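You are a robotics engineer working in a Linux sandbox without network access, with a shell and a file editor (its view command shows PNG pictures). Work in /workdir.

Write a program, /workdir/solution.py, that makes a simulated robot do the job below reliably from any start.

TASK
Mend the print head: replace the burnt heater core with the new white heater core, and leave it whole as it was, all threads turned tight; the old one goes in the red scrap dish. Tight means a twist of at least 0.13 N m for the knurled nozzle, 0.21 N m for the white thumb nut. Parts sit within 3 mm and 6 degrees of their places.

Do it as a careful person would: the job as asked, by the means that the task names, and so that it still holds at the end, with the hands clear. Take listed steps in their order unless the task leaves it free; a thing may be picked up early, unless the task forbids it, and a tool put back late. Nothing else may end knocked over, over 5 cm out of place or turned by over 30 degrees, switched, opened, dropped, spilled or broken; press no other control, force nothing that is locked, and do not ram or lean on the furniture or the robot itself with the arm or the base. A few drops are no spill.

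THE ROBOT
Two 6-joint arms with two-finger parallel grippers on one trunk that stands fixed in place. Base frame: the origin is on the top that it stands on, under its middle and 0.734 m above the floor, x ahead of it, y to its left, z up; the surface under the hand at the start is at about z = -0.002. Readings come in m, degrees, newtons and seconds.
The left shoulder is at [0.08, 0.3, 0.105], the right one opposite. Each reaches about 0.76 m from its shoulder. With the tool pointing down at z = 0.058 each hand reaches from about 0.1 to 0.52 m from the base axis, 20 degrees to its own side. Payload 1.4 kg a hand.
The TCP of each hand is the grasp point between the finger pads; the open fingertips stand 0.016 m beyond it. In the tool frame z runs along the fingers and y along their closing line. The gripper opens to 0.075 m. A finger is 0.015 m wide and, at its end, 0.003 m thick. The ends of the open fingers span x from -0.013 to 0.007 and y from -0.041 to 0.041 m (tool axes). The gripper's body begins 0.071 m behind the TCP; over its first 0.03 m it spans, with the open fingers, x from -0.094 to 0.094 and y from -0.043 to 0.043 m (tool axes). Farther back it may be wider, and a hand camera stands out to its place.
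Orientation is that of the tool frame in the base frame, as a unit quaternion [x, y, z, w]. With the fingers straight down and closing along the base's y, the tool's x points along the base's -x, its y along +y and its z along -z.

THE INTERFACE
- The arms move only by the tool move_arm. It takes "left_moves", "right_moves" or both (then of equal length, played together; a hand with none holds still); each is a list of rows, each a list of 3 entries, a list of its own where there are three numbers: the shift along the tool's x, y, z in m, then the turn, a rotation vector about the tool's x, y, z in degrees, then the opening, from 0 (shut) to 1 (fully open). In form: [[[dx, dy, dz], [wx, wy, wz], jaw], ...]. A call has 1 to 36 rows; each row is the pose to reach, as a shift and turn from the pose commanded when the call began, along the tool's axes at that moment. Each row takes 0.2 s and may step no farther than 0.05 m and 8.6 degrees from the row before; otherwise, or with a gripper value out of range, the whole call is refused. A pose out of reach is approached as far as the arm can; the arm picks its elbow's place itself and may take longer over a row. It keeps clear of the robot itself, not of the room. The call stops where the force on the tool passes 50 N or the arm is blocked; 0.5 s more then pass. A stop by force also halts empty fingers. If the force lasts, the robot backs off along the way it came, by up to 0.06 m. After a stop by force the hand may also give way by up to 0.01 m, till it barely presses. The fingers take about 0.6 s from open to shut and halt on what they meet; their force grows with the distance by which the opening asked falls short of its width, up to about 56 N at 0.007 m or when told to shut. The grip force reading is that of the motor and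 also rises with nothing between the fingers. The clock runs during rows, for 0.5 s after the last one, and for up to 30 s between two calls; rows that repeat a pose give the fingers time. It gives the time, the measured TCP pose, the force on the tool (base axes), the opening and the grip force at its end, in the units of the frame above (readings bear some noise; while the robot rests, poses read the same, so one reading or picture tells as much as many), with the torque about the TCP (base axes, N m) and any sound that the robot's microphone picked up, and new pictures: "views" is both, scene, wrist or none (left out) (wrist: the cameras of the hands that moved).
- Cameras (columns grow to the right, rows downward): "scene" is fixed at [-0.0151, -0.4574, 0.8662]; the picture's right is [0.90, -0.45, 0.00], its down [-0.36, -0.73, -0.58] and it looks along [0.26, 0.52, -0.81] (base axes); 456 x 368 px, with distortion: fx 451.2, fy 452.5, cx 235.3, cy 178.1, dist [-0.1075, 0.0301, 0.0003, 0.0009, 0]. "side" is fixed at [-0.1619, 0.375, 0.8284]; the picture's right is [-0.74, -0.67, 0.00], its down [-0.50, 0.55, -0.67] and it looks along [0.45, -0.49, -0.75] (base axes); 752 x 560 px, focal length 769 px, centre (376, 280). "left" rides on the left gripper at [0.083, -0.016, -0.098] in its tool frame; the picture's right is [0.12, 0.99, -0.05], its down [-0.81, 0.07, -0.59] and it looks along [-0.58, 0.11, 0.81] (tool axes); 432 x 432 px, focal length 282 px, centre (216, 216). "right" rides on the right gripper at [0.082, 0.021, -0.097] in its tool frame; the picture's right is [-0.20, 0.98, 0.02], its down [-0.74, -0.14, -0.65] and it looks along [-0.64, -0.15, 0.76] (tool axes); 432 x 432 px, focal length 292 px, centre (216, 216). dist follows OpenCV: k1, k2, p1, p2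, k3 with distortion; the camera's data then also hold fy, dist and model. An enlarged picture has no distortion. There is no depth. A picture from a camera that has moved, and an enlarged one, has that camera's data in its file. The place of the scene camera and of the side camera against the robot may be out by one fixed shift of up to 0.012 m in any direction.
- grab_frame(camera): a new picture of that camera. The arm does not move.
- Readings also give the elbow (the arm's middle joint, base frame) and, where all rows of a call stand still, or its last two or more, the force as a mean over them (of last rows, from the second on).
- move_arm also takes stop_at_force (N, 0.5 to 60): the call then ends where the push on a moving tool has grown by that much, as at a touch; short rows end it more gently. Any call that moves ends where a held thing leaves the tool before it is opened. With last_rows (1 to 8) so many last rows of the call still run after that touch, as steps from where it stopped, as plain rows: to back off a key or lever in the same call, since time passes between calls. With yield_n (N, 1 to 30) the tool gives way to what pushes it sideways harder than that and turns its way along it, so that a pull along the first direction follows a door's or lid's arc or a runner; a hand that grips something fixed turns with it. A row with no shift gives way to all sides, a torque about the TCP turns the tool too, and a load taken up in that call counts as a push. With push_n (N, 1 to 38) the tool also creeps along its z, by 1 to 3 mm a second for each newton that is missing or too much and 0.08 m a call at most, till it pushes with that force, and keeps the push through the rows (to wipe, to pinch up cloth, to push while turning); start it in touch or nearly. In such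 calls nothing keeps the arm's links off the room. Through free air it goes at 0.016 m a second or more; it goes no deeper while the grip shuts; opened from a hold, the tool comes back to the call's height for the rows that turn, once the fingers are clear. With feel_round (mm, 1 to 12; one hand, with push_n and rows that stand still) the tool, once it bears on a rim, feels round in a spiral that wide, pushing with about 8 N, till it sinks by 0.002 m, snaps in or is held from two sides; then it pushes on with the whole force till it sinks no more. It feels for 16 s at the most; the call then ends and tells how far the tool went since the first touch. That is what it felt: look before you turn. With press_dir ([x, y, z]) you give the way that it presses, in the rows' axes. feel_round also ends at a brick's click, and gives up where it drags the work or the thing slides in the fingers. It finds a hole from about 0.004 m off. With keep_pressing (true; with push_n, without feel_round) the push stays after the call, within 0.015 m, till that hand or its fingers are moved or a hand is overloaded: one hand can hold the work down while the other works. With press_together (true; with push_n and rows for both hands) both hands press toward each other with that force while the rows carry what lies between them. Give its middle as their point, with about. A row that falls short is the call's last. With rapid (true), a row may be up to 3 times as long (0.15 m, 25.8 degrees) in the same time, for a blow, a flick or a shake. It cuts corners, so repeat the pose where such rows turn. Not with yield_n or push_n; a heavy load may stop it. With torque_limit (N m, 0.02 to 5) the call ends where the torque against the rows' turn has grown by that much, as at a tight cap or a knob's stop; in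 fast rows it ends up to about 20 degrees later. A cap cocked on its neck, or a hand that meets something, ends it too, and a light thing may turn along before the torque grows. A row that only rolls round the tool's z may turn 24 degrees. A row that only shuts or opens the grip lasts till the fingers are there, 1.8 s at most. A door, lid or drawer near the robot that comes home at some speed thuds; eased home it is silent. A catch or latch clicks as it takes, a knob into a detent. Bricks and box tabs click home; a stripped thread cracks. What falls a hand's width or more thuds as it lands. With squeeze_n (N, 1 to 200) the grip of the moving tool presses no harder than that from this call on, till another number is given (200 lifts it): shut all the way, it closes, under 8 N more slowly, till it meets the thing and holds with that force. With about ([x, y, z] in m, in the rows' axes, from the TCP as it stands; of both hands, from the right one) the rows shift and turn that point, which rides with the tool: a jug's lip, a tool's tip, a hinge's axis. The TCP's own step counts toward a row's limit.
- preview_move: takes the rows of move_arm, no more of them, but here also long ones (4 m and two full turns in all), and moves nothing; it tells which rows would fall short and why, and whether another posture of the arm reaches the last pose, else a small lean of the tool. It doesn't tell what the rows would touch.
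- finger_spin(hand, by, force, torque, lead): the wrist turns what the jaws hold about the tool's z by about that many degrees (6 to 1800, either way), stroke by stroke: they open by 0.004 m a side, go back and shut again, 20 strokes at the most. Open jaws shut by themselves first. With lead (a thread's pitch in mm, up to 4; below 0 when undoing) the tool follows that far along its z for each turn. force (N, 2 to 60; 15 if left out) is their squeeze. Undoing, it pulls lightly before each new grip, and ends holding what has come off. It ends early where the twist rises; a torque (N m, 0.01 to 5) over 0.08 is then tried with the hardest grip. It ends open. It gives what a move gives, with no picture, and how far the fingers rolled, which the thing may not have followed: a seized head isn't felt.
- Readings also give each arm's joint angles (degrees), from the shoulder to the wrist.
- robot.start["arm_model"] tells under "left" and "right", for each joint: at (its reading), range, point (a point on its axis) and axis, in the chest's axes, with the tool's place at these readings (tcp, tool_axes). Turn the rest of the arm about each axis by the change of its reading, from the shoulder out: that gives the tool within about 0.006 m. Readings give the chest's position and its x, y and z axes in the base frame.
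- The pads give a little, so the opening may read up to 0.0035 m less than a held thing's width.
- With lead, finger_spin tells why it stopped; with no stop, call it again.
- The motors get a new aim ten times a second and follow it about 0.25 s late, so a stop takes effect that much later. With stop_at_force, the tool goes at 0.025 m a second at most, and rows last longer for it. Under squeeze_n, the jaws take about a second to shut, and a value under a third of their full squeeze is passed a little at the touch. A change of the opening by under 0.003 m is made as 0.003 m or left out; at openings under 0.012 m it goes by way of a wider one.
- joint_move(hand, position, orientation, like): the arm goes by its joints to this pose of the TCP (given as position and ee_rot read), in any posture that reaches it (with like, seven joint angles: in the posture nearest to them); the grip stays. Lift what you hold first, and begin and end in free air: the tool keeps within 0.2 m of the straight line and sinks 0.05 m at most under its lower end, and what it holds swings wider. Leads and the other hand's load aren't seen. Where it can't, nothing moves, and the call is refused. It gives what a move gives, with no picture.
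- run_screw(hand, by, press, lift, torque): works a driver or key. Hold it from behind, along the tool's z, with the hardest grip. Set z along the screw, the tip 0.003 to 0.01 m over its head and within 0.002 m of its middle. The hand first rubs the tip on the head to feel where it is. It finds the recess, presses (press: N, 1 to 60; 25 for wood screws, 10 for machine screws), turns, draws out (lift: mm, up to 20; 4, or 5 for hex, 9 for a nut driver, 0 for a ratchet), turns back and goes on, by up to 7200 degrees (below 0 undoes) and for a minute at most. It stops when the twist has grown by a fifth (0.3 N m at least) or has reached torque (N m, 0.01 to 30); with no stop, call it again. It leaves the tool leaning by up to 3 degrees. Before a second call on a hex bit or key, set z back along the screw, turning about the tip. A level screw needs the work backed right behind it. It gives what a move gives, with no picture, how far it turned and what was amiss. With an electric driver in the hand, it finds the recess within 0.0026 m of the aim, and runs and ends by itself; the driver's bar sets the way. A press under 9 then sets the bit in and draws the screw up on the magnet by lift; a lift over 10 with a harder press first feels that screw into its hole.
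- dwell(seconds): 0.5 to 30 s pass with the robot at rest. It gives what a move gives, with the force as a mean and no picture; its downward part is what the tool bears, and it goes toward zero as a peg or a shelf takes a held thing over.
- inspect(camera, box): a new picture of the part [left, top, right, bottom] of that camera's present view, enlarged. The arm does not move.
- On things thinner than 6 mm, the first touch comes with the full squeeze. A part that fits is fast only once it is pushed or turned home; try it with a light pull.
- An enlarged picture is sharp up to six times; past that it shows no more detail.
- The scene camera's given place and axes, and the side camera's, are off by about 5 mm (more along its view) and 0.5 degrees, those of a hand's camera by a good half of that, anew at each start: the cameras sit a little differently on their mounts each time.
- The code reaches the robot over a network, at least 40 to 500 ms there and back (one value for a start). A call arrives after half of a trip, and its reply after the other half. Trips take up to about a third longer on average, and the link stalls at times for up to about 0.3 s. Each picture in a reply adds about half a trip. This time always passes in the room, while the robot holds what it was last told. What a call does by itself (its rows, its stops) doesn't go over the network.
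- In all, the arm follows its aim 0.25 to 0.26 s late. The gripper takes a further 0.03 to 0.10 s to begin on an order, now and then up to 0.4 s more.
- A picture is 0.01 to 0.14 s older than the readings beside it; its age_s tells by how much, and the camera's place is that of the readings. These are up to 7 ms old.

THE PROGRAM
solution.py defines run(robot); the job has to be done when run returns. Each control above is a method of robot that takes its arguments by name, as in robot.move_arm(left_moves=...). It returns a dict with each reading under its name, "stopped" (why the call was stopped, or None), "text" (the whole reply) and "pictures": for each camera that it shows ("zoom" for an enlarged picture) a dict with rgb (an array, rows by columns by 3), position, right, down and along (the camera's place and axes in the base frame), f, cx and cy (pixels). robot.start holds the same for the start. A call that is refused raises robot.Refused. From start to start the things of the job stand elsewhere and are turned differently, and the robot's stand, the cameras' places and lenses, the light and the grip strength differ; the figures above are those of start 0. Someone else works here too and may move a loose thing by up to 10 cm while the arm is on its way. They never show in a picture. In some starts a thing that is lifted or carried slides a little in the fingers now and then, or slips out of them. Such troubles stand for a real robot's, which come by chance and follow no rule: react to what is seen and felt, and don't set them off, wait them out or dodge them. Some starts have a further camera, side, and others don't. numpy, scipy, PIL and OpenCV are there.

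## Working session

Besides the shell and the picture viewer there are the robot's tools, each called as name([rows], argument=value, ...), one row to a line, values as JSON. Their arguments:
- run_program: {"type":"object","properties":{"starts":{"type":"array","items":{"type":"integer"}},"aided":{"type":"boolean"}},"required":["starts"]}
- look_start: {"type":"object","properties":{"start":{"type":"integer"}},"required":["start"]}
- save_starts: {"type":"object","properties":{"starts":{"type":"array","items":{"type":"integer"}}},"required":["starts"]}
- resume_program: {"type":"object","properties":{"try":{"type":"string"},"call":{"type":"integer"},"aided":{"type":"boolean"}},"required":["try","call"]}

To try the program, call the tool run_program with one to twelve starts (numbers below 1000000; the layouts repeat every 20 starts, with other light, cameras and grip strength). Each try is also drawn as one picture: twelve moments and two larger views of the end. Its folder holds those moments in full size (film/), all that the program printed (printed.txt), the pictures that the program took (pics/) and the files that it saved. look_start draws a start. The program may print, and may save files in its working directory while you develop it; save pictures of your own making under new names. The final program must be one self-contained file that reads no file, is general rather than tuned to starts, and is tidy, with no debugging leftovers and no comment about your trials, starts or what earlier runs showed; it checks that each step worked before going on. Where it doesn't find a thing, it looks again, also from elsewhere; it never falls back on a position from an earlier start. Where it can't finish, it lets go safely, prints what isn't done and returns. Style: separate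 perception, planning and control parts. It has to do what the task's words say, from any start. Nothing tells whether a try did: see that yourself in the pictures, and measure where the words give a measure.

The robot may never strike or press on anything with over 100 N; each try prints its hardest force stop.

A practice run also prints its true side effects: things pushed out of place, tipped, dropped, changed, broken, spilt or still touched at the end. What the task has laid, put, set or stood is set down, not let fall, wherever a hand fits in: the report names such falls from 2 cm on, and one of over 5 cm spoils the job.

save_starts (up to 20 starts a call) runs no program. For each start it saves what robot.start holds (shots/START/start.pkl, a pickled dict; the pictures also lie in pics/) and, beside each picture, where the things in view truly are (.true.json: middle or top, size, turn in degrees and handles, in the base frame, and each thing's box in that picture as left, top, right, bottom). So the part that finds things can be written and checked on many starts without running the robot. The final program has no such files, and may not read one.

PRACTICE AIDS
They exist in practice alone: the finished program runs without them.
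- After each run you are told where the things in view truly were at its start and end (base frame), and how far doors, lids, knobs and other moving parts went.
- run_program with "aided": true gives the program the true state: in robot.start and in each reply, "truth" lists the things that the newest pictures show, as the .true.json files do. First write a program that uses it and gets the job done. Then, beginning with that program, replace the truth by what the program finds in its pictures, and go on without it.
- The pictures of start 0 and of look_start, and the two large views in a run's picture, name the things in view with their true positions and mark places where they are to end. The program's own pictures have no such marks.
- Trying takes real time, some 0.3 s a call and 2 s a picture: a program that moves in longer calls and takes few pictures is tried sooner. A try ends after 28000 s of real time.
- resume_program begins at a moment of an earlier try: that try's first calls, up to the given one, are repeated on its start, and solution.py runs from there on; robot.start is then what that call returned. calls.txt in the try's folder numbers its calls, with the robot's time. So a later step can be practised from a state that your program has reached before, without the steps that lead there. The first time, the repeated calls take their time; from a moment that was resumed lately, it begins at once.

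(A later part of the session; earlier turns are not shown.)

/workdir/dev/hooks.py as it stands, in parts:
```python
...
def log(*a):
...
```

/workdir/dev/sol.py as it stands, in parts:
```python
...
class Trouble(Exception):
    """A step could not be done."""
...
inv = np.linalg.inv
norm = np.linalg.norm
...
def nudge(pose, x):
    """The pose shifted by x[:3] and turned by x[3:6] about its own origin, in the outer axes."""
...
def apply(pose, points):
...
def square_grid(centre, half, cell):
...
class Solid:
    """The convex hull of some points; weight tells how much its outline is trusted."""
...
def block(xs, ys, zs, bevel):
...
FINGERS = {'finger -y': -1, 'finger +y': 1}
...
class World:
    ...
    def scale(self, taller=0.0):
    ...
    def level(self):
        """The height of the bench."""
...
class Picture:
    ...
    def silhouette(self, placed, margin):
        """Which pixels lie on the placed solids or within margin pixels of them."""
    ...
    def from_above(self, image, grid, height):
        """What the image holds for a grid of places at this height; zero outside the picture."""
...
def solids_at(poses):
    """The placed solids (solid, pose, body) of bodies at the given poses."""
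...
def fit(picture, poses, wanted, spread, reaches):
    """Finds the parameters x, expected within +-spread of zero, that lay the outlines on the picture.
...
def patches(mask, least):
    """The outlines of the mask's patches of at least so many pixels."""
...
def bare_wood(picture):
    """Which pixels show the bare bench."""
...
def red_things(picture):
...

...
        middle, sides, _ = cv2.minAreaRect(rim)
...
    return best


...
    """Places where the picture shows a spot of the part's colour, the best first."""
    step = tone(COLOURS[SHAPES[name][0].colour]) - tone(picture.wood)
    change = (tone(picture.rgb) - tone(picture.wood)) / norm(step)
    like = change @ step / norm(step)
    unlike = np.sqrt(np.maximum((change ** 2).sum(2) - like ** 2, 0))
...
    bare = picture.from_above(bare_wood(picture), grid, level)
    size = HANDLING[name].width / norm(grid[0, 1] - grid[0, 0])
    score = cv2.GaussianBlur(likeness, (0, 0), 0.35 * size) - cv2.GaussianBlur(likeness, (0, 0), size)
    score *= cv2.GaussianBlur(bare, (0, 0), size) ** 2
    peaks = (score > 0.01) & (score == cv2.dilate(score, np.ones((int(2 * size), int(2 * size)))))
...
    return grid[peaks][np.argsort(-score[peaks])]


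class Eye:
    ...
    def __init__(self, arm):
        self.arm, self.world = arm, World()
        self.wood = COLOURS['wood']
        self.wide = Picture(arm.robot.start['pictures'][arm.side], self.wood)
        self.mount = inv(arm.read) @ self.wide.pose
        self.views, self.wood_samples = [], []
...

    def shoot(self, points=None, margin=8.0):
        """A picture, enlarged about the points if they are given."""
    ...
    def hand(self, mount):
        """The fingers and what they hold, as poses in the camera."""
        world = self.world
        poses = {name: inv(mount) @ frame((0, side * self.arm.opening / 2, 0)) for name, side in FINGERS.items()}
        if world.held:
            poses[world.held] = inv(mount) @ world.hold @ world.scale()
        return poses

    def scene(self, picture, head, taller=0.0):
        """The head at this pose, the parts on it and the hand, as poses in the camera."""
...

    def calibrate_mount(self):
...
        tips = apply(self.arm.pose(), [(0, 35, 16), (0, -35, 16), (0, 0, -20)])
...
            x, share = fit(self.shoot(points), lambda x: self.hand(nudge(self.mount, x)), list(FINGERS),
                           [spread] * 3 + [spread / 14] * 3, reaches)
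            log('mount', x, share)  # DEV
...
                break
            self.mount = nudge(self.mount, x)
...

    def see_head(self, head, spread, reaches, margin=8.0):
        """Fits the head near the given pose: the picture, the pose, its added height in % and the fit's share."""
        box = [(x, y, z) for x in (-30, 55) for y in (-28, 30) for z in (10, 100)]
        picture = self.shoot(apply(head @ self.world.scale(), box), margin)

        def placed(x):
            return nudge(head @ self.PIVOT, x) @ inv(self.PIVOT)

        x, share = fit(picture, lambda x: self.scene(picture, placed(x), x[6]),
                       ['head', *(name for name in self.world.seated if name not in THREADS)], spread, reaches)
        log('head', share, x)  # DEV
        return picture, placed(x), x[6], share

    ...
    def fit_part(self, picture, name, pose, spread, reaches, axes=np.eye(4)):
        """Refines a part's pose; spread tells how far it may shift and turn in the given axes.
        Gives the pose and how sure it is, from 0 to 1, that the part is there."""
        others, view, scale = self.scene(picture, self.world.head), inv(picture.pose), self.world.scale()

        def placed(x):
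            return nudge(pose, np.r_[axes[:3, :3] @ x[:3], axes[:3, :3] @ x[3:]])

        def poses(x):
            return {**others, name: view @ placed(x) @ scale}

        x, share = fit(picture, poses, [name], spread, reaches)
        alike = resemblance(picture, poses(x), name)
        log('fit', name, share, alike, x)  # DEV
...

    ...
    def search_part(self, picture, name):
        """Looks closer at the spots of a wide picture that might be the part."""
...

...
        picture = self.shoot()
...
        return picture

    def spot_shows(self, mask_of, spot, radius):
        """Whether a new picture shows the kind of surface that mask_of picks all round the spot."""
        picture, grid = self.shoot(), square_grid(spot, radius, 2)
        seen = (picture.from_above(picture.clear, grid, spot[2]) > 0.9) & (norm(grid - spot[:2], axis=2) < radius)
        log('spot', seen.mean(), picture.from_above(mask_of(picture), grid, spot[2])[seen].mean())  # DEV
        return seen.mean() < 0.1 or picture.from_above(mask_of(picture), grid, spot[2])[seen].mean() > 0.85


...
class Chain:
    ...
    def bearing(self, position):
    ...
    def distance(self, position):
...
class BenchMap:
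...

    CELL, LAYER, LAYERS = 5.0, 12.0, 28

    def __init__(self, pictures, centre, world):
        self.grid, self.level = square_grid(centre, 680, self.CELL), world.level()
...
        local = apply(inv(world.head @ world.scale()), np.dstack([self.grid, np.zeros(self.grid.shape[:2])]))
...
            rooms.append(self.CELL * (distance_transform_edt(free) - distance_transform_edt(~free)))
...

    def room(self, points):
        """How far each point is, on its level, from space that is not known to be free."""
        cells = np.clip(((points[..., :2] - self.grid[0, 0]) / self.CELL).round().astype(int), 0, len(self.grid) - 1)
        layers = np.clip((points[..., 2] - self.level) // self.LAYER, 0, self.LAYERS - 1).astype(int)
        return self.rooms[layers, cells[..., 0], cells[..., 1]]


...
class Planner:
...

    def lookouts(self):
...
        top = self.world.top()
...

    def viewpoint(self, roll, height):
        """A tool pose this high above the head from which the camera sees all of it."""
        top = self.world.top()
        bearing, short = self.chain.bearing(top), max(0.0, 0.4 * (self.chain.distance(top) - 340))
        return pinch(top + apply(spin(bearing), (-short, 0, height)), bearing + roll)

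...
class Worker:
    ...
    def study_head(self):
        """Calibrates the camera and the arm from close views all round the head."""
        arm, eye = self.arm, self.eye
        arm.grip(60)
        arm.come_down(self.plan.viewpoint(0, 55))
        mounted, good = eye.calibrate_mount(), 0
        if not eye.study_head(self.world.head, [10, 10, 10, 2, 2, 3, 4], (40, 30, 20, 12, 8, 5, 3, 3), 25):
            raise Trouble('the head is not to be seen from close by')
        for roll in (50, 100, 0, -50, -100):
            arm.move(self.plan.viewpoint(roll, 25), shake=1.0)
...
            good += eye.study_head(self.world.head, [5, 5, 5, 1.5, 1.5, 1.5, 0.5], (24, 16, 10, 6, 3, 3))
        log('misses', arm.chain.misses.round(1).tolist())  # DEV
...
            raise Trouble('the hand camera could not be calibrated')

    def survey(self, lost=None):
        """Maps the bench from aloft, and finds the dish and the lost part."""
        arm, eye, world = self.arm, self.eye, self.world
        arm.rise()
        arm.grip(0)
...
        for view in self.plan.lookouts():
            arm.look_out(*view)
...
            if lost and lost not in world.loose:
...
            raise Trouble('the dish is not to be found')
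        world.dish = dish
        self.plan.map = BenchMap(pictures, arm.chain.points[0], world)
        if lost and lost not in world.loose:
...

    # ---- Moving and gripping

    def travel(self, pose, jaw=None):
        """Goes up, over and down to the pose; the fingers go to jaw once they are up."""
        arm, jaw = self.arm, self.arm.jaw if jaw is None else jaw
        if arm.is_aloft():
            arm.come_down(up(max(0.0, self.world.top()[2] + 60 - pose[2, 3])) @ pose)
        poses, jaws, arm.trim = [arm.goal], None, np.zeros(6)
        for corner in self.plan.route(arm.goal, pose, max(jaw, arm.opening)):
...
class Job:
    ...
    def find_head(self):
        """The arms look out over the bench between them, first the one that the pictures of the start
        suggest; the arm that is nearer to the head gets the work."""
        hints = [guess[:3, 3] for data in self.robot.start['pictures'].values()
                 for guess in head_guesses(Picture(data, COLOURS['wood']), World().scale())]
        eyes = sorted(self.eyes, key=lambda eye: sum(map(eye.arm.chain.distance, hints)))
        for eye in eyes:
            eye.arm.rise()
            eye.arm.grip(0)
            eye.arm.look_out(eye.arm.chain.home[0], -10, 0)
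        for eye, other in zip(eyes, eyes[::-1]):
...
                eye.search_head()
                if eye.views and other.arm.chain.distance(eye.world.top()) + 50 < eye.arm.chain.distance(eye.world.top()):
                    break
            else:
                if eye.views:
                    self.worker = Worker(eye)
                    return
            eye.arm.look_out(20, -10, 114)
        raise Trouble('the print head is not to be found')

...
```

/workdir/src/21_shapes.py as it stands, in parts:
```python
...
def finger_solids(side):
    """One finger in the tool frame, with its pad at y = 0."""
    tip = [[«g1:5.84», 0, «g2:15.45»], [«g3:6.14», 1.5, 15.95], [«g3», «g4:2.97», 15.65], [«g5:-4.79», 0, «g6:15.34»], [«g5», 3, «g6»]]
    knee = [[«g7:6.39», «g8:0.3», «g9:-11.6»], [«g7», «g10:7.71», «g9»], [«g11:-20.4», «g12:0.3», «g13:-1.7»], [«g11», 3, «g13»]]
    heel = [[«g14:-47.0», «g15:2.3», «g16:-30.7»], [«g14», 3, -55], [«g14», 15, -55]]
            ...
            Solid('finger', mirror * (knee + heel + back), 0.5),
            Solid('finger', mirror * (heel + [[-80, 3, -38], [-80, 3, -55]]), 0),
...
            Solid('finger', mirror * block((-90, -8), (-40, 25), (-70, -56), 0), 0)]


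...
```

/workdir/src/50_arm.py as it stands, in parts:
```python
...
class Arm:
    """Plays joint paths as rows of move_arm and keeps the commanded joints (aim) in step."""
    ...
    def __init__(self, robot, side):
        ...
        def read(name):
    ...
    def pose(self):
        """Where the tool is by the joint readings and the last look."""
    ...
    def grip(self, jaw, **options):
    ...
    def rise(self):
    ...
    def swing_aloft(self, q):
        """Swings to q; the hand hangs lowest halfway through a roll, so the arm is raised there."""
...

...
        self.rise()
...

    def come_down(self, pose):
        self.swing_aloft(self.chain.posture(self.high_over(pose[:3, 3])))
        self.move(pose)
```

View /workdir/pics/a.png

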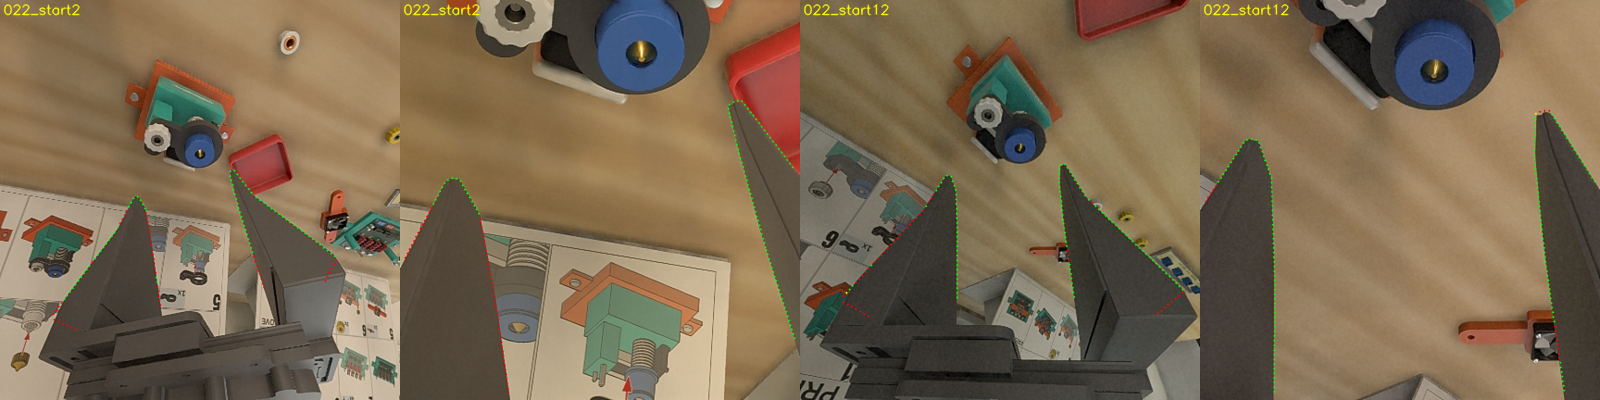

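```bash
cd /workdir && cat > dev/ed.py <<'E'
import glob
def _f(key): 
    f=glob.glob('/workdir/src/*%s*.py'%key); assert len(f)==1,(key,f); return f[0]
def sub(key,old,new):
    f=_f(key); s=open(f).read(); assert s.count(old)==1,(key,s.count(old),old); open(f,'w').write(s.replace(old,new))
def span(key,a,b,new):
    f=_f(key); s=open(f).read(); assert s.count(a)==1,(key,s.count(a),a); i=s.index(a); j=s.index(b,i+1) if b else len(s); open(f,'w').write(s[:i]+new+s[j:])
E
cd dev && python3 - <<'E'
from ed import *
sub('shapes',"""            Solid('finger', mirror * (heel + [[-80, 3, -38], [-80, 3, -55]]), 0),
""","""            Solid('finger', mirror * (heel + [[-80, 3, -38], [-80, 3, -55]]), 0),
            Solid('finger', mirror * block((-47, 6), (2, 27), (-70, -55), 0), 0),
""")
span('spotting','def dish_guesses(','def part_guesses(','''def find_dish(pictures, grid, level):
    """The middle of the red patch that is most like the square dish, or None."""
    seen = sum(picture.from_above(picture.clear, grid, level + 15) for picture in pictures)
    red = sum(picture.from_above(red_things(picture), grid, level + 15) for picture in pictures)
    mask = cv2.morphologyEx((red > 0.5 * seen + 0.1).astype(np.uint8), cv2.MORPH_OPEN, np.ones((3, 3)))
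    best, best_score = None, 0.6
    for patch in patches(mask, 100):
        rim = grid[patch[:, 1], patch[:, 0]].astype(np.float32)
        middle, sides, _ = cv2.minAreaRect(rim)
        score = cv2.contourArea(rim) / max(sides) ** 2
        log('red', np.array(middle), np.array(sides), score)  # DEV
        if 55 < min(sides) and max(sides) < 115 and score > best_score:
            best, best_score = np.array(middle), score
    return best


''')
sub('spotting','''def part_guesses(picture, mask, name, grid, level):
    """Places where the picture shows, within the mask, a spot''','''def part_guesses(picture, name, grid, level):
    """Places where the picture shows a spot''')
sub('spotting',"likeness = picture.from_above(np.clip(np.minimum(like, 2.5 - like) - unlike, 0, 0.7) * mask, grid, level + 8)","likeness = np.clip(np.minimum(like, 2.5 - like) - 0.7 * unlike - 0.2, 0, 0.5) * picture.clear\n    likeness = picture.from_above(likeness, grid, level + 8)")
sub('spotting',"    return grid[peaks]","    log('peaks', np.sort(score[peaks])[::-1][:4] * 100)  # DEV\n    return grid[peaks]")
span('eye','    def calibrate_mount(','    def see_head(','''    def calibrate_mount(self):
        """Finds how the camera sits on the hand from the fingers' outlines; gives the share that was met."""
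        tips = apply(self.arm.pose(), [(0, 35, 16), (0, -35, 16), (0, 0, -20)])
        for points, spread, reaches in ((None, 2.5, (20, 14, 10, 6, 3, 3)), (tips, 0.5, (6, 3, 3))):
            x, share = fit(self.shoot(points), lambda x: self.hand(nudge(self.mount, x)), list(FINGERS),
                           [spread] * 3 + [spread / 14] * 3, reaches)
            log('mount', x, share)  # DEV
            if share < 0.4:
                break
            self.mount = nudge(self.mount, x)
        return share

''')
sub('eye',"return placed(x), (share + max(alike, 0)) / 2","return placed(x), np.sqrt(share * max(alike, 0))")
sub('eye','''        world, grid = self.world, square_grid(self.arm.chain.points[0], 640, 2.5)
        for place in part_guesses(picture, self.beside_head(picture), name, grid, world.level())[:3]:''','''        world = self.world
        for place in part_guesses(picture, name, self.bench, world.level())[:3]:''')
sub('eye',"        self.views, self.wood_samples = [], []\n","        self.views, self.wood_samples = [], []\n        self.bench = square_grid(arm.chain.points[0], 640, 2.5).astype(np.float32)\n")
span('eye','    def beside_head(','    def spot_shows(','''    def shoot_bench(self):
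        """A wide picture in which the head, being known, counts as not seen."""
        picture = self.shoot()
        picture.clear &= ~picture.silhouette(solids_at(self.scene(picture, self.world.head)), 2)
        return picture

''')
span('plan','    def __init__(self, pictures, centre, world):','    def room(','''    def __init__(self, pictures, centre, world):
        self.grid, self.level = square_grid(centre, 680, self.CELL), world.level()
        masks = [np.dstack([picture.clear, bare_wood(picture)]) for picture in pictures]
        local = apply(inv(world.head @ world.scale()), np.dstack([self.grid, np.zeros(self.grid.shape[:2])]))
        known = (abs(local[..., :2] - [10, 12]) < [72, 55]).all(2) | (norm(self.grid - world.dish, axis=2) < 60)
        free, rooms = known, []
        for height in self.level + self.LAYER * np.arange(self.LAYERS):
            seen, bare = np.moveaxis(sum(picture.from_above(mask, self.grid, height) > 0.9
                                         for picture, mask in zip(pictures, masks)), 2, 0)
            free = known | (bare > 0) | (free & (seen < 3))
            rooms.append(self.CELL * (distance_transform_edt(free) - distance_transform_edt(~free)))
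        self.rooms = np.array(rooms, np.int16)

''')
sub('plan','''"""The room above the bench: space is free where a picture shows bare wood through it."""''','''"""The room above the bench, but for the head and the dish: space is free where a picture shows
    bare wood through it, and where it is hardly seen but lies over free space."""''')
span('plan','    def lookouts(','    def viewpoint(','''    def lookouts(self):
        """The views from aloft (see Arm.look_out) that cover the bench around and behind the head."""
        top = self.world.top()
        head = self.chain.inward * self.chain.bearing(top)
        far = np.clip((self.chain.distance(top) - 240) / 4.5, 5, 25)
        return ([(bearing, -25, 114) for bearing in (-35, 0, 35, 65) if abs(bearing - head) < 70]
                + [(min(head + 10, 55), far, 114), (head - 10, far, -114)]
                + [(bearing, -25, -114) for bearing in (65, 35, 0) if abs(bearing - head) < 50])

''')
span('arm','    def look_out(','    def come_down(','''    def look_out(self, bearing, shoulder, wrist):
        """Holds the camera high over the bench at an inward bearing, looking outward with the wrist
        at 114 and inward at -114.  With the shoulder at -10 the elbow stays over the base."""
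        self.rise()
        self.swing_aloft(np.array([bearing, shoulder, 51 - shoulder, 84, 90, wrist], float))

''')
sub('job',"look_out(eye.arm.chain.home[0], 0)","look_out(eye.arm.chain.home[0], -10, 0)")
sub('job','''            for view in ((eye.arm.chain.home[0], 114), (35, 114), (35, -114), (70, -114), (70, 114)):
                eye.arm.look_out(*view)''','''            for bearing, wrist in ((eye.arm.chain.home[0], 114), (35, -114), (65, -114), (60, 114), (35, 114)):
                eye.arm.look_out(bearing, -10, wrist)''')
sub('job',"look_out(20, 114)","look_out(20, -10, 114)")
sub('worker',"mounted = mounted or eye.calibrate_mount()","if mounted < 0.8:\n                mounted = max(mounted, eye.calibrate_mount())")
sub('worker',"if not mounted or good < 3:","if mounted < 0.45 or good < 3:")
span('worker','        pictures, dishes = [], []','    # ---- Moving and gripping','''        arm.rise()
        arm.grip(0)
        pictures = []
        for view in self.plan.lookouts():
            arm.look_out(*view)
            pictures.append(eye.shoot_bench())
            if lost and lost not in world.loose:
                eye.search_part(pictures[-1], lost)
        dish = find_dish(pictures, eye.bench, world.level())
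        if dish is None:
            raise Trouble('the dish is not to be found')
        world.dish = dish
        self.plan.map = BenchMap(pictures, arm.chain.points[0], world)
        if lost and lost not in world.loose:
            raise Trouble(f'the {lost} is not to be found')

''')
E
cd .. && python3 dev/build.py dev/full.py && python3 -c "import solution"
```

```text
(no output)
```

run_program(starts=[13,12,1], aided=true)

```text
start 13: the program ran to its end; ended at 126 s after 82 calls; force stops 0; side effects: the hand isn't clear of ph nut; picture: runs/023_start13/film.png
truly, at the start (base frame, m): white heater core middle [0.53, 0.095, -0.003], turned 100.0 degrees; black fan duct middle [0.455, 0.079, 0.076], turned 174.0 degrees; knurled nozzle middle [0.467, 0.079, 0.086], turned -101.0 degrees; silicone cover middle [0.467, 0.079, 0.079], turned 174.0 degrees; white thumb nut middle [0.429, 0.083, 0.088], turned -9.0 degrees; red scrap dish top [0.345, 0.207, -0.005], turned -169.0 degrees; print head leaflet middle [0.387, -0.16, 0.123], turned -179.0 degrees; red scrap dish middle [0.345, 0.207, 0.002], turned -169.0 degrees; fan bracket middle [0.745, -0.067, -0.001], turned -111.0 degrees; yellow thumb nut middle [0.744, 0.041, -0.003], turned -159.0 degrees
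truly, at the end (base frame, m): white heater core middle [0.53, 0.095, -0.003], turned 100.0 degrees; black fan duct middle [0.455, 0.079, 0.076], turned 174.0 degrees; knurled nozzle middle [0.467, 0.079, 0.086], turned -101.0 degrees; silicone cover middle [0.467, 0.079, 0.079], turned 174.0 degrees; white thumb nut middle [0.429, 0.083, 0.088], turned -9.0 degrees; red scrap dish top [0.345, 0.207, -0.005], turned -169.0 degrees; red scrap dish middle [0.345, 0.207, 0.002], turned -169.0 degrees; print head leaflet middle [0.387, -0.16, 0.123], turned -179.0 degrees; yellow thumb nut middle [0.744, 0.041, -0.003], turned -159.0 degrees; fan bracket middle [0.745, -0.067, -0.001], turned -111.0 degrees; yellow thumb nut middle [0.843, 0.107, -0.003], turned 134.0 degrees
^^^^^^^^^^^^^^
  File "solution.py", line 1649, in attempt
    return action(*arguments)
  File "solution.py", line 1618, in remove
    worker.take_off(name)
    ~~~~~~~~~~~~~~~^^^^^^
  File "solution.py", line 1463, in take_off
    (self.unscrew if name in THREADS else self.pull_off)(name)
    ~~~~~~~~~~~~~~~~~~~~~~~~~~~~~~~~~~~~~~~~~~~~~~~~~~~~^^^^^^
  File "solution.py", line 1439, in unscrew
    self.close_on(name, HARDEST if world.seated[name] < first + 0.3 else HANDLING[name].squeeze)
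                        ^^^^^^^
NameError: name 'HARDEST' is not defined. Did you mean: 'self.HARDEST'?

start 12: the program ran to its end; ended at 112 s after 75 calls; force stops 0; side effects: none; picture: runs/023_start12/film.png
truly, at the start (base frame, m): white heater core middle [0.249, 0.092, 0.0], turned 77.0 degrees; black fan duct middle [0.218, -0.095, 0.072], turned -98.0 degrees; silicone cover middle [0.219, -0.084, 0.075], turned -98.0 degrees; white thumb nut middle [0.215, -0.119, 0.083], turned -164.0 degrees; red scrap dish top [0.092, -0.099, -0.002], turned -121.0 degrees; print head leaflet middle [0.473, -0.244, 0.11], turned -90.0 degrees; control board leaflet middle [0.56, 0.301, 0.11], turned -98.0 degrees; stepper driver middle [0.397, 0.42, -0.001], turned -59.0 degrees; fan bracket middle [0.345, 0.155, 0.002], turned -43.0 degrees; blue heat sink middle [0.239, 0.285, 0.006], turned -92.0 degrees; blue heat sink middle [0.241, 0.329, 0.006], turned -92.0 degrees; heat sink strip middle [0.24, 0.352, -0.003], turned -92.0 degrees; yellow thumb nut middle [0.232, 0.143, 0.0], turned -84.0 degrees; red scrap dish middle [0.092, -0.099, 0.004], turned -121.0 degrees
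truly, at the end (base frame, m): white heater core middle [0.249, 0.092, 0.0], turned 77.0 degrees; black fan duct middle [0.218, -0.095, 0.072], turned -98.0 degrees; knurled nozzle middle [0.219, -0.084, 0.081], turned -98.0 degrees; silicone cover middle [0.219, -0.084, 0.075], turned -98.0 degrees; white thumb nut middle [0.215, -0.119, 0.083], turned -164.0 degrees; red scrap dish top [0.092, -0.099, -0.002], turned -121.0 degrees; red scrap dish middle [0.092, -0.099, 0.004], turned -121.0 degrees; print head leaflet middle [0.473, -0.244, 0.11], turned -90.0 degrees; fan bracket middle [0.345, 0.155, 0.002], turned -43.0 degrees; yellow thumb nut middle [0.247, 0.216, 0.0], turned -89.0 degrees; blue heat sink middle [0.239, 0.285, 0.006], turned -92.0 degrees; blue heat sink middle [0.241, 0.329, 0.006], turned -92.0 degrees; control board leaflet middle [0.56, 0.301, 0.11], turned -98.0 degrees; heat sink strip middle [0.24, 0.352, -0.003], turned -92.0 degrees; stepper driver middle [0.397, 0.42, -0.001], turned -59.0 degrees
^^^^^^^^^^^^^^
  File "solution.py", line 1649, in attempt
    return action(*arguments)
  File "solution.py", line 1618, in remove
    worker.take_off(name)
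    ~~~~~~~~~~~~~~~^^^^^^
  File "solution.py", line 1463, in take_off
    (self.unscrew if name in THREADS else self.pull_off)(name)
    ~~~~~~~~~~~~~~~~~~~~~~~~~~~~~~~~~~~~~~~~~~~~~~~~~~~~^^^^^^
  File "solution.py", line 1439, in unscrew
    self.close_on(name, HARDEST if world.seated[name] < first + 0.3 else HANDLING[name].squeeze)
                        ^^^^^^^
NameError: name 'HARDEST' is not defined. Did you mean: 'self.HARDEST'?

start 1: the program ran to its end; ended at 140 s after 73 calls; force stops 0; side effects: none; picture: runs/023_start1/film.png
truly, at the start (base frame, m): white heater core middle [0.306, 0.015, -0.001], turned -44.0 degrees; black fan duct middle [0.208, -0.076, 0.076], turned -101.0 degrees; silicone cover middle [0.21, -0.064, 0.079], turned -101.0 degrees; white thumb nut middle [0.202, -0.101, 0.087], turned -101.0 degrees; red scrap dish top [0.174, -0.195, -0.003], turned -103.0 degrees; fan bracket middle [0.379, 0.226, 0.002], turned 2.0 degrees; yellow thumb nut middle [0.257, 0.278, 0.0], turned -90.0 degrees; print head leaflet middle [0.516, -0.156, 0.119], turned -96.0 degrees; control board leaflet middle [0.588, 0.316, 0.119], turned -101.0 degrees; blue heat sink middle [0.222, 0.372, 0.006], turned -106.0 degrees; blue heat sink middle [0.208, 0.327, 0.006], turned -106.0 degrees; stepper driver middle [0.347, 0.479, -0.002], turned -134.0 degrees; heat sink strip middle [0.227, 0.395, -0.003], turned -106.0 degrees; blue heat sink middle [0.235, 0.417, 0.006], turned -106.0 degrees; stepper driver middle [0.435, 0.495, -0.002], turned -143.0 degrees; yellow thumb nut middle [0.201, 0.204, 0.0], turned -86.0 degrees
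truly, at the end (base frame, m): white heater core middle [0.306, 0.015, -0.001], turned -44.0 degrees; black fan duct middle [0.208, -0.076, 0.076], turned -101.0 degrees; knurled nozzle middle [0.21, -0.064, 0.086], turned -171.0 degrees; silicone cover middle [0.21, -0.064, 0.079], turned -101.0 degrees; white thumb nut middle [0.202, -0.101, 0.087], turned -101.0 degrees; red scrap dish top [0.174, -0.195, -0.003], turned -103.0 degrees; red scrap dish middle [0.174, -0.195, 0.004], turned -103.0 degrees; print head leaflet middle [0.516, -0.156, 0.119], turned -96.0 degrees; yellow thumb nut middle [0.201, 0.204, 0.0], turned -86.0 degrees; red honeycomb divider middle [0.16, -0.463, 0.15], turned -46.0 degrees; yellow thumb nut middle [0.257, 0.278, 0.0], turned -90.0 degrees; fan bracket middle [0.379, 0.226, 0.002], turned 2.0 degrees; blue heat sink middle [0.208, 0.327, 0.006], turned -106.0 degrees; blue heat sink middle [0.222, 0.372, 0.006], turned -106.0 degrees; blue heat sink middle [0.235, 0.417, 0.006], turned -106.0 degrees; control board leaflet middle [0.588, 0.316, 0.119], turned -101.0 degrees
^^^^^^^^^^^^^^
  File "solution.py", line 1649, in attempt
    return action(*arguments)
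  File "solution.py", line 1618, in remove
    worker.take_off(name)
    ~~~~~~~~~~~~~~~^^^^^^
  File "solution.py", line 1463, in take_off
    (self.unscrew if name in THREADS else self.pull_off)(name)
    ~~~~~~~~~~~~~~~~~~~~~~~~~~~~~~~~~~~~~~~~~~~~~~~~~~~~^^^^^^
  File "solution.py", line 1439, in unscrew
    self.close_on(name, HARDEST if world.seated[name] < first + 0.3 else HANDLING[name].squeeze)
                        ^^^^^^^
NameError: name 'HARDEST' is not defined. Did you mean: 'self.HARDEST'?
```

```bash
cd /workdir && ls && ls src dev && wc -l src/*
```

```text
dev
old
pics
runs
shots
solution.py
src
start0
dev:
b1.py
build.py
bundle.py
bundle2.py
cal1.pkl
cal2.pkl
ed.py
exp1.py
exp2.py
exp3.py
exp4.py
expc.py
expd.py
full.py
hooks.py
lg.sh
lib0.py
maps.py
model0.py
mont.py
setdims.py
show.py
sol.py
stop3.py
t1.py
t2.py
t3.py
t4.py
t5.py
t6.py
t7.py
vis0.py

src:
10_geometry.py
20_models.py
21_shapes.py
25_world.py
30_tracker.py
35_spotting.py
38_eye.py
40_kin.py
45_plan.py
50_arm.py
60_worker.py
70_job.py
   90 src/10_geometry.py
   48 src/20_models.py
   72 src/21_shapes.py
   43 src/25_world.py
  214 src/30_tracker.py
   84 src/35_spotting.py
  185 src/38_eye.py
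  121 src/40_kin.py
  209 src/45_plan.py
  144 src/50_arm.py
  352 src/60_worker.py
  117 src/70_job.py
 1679 total
```

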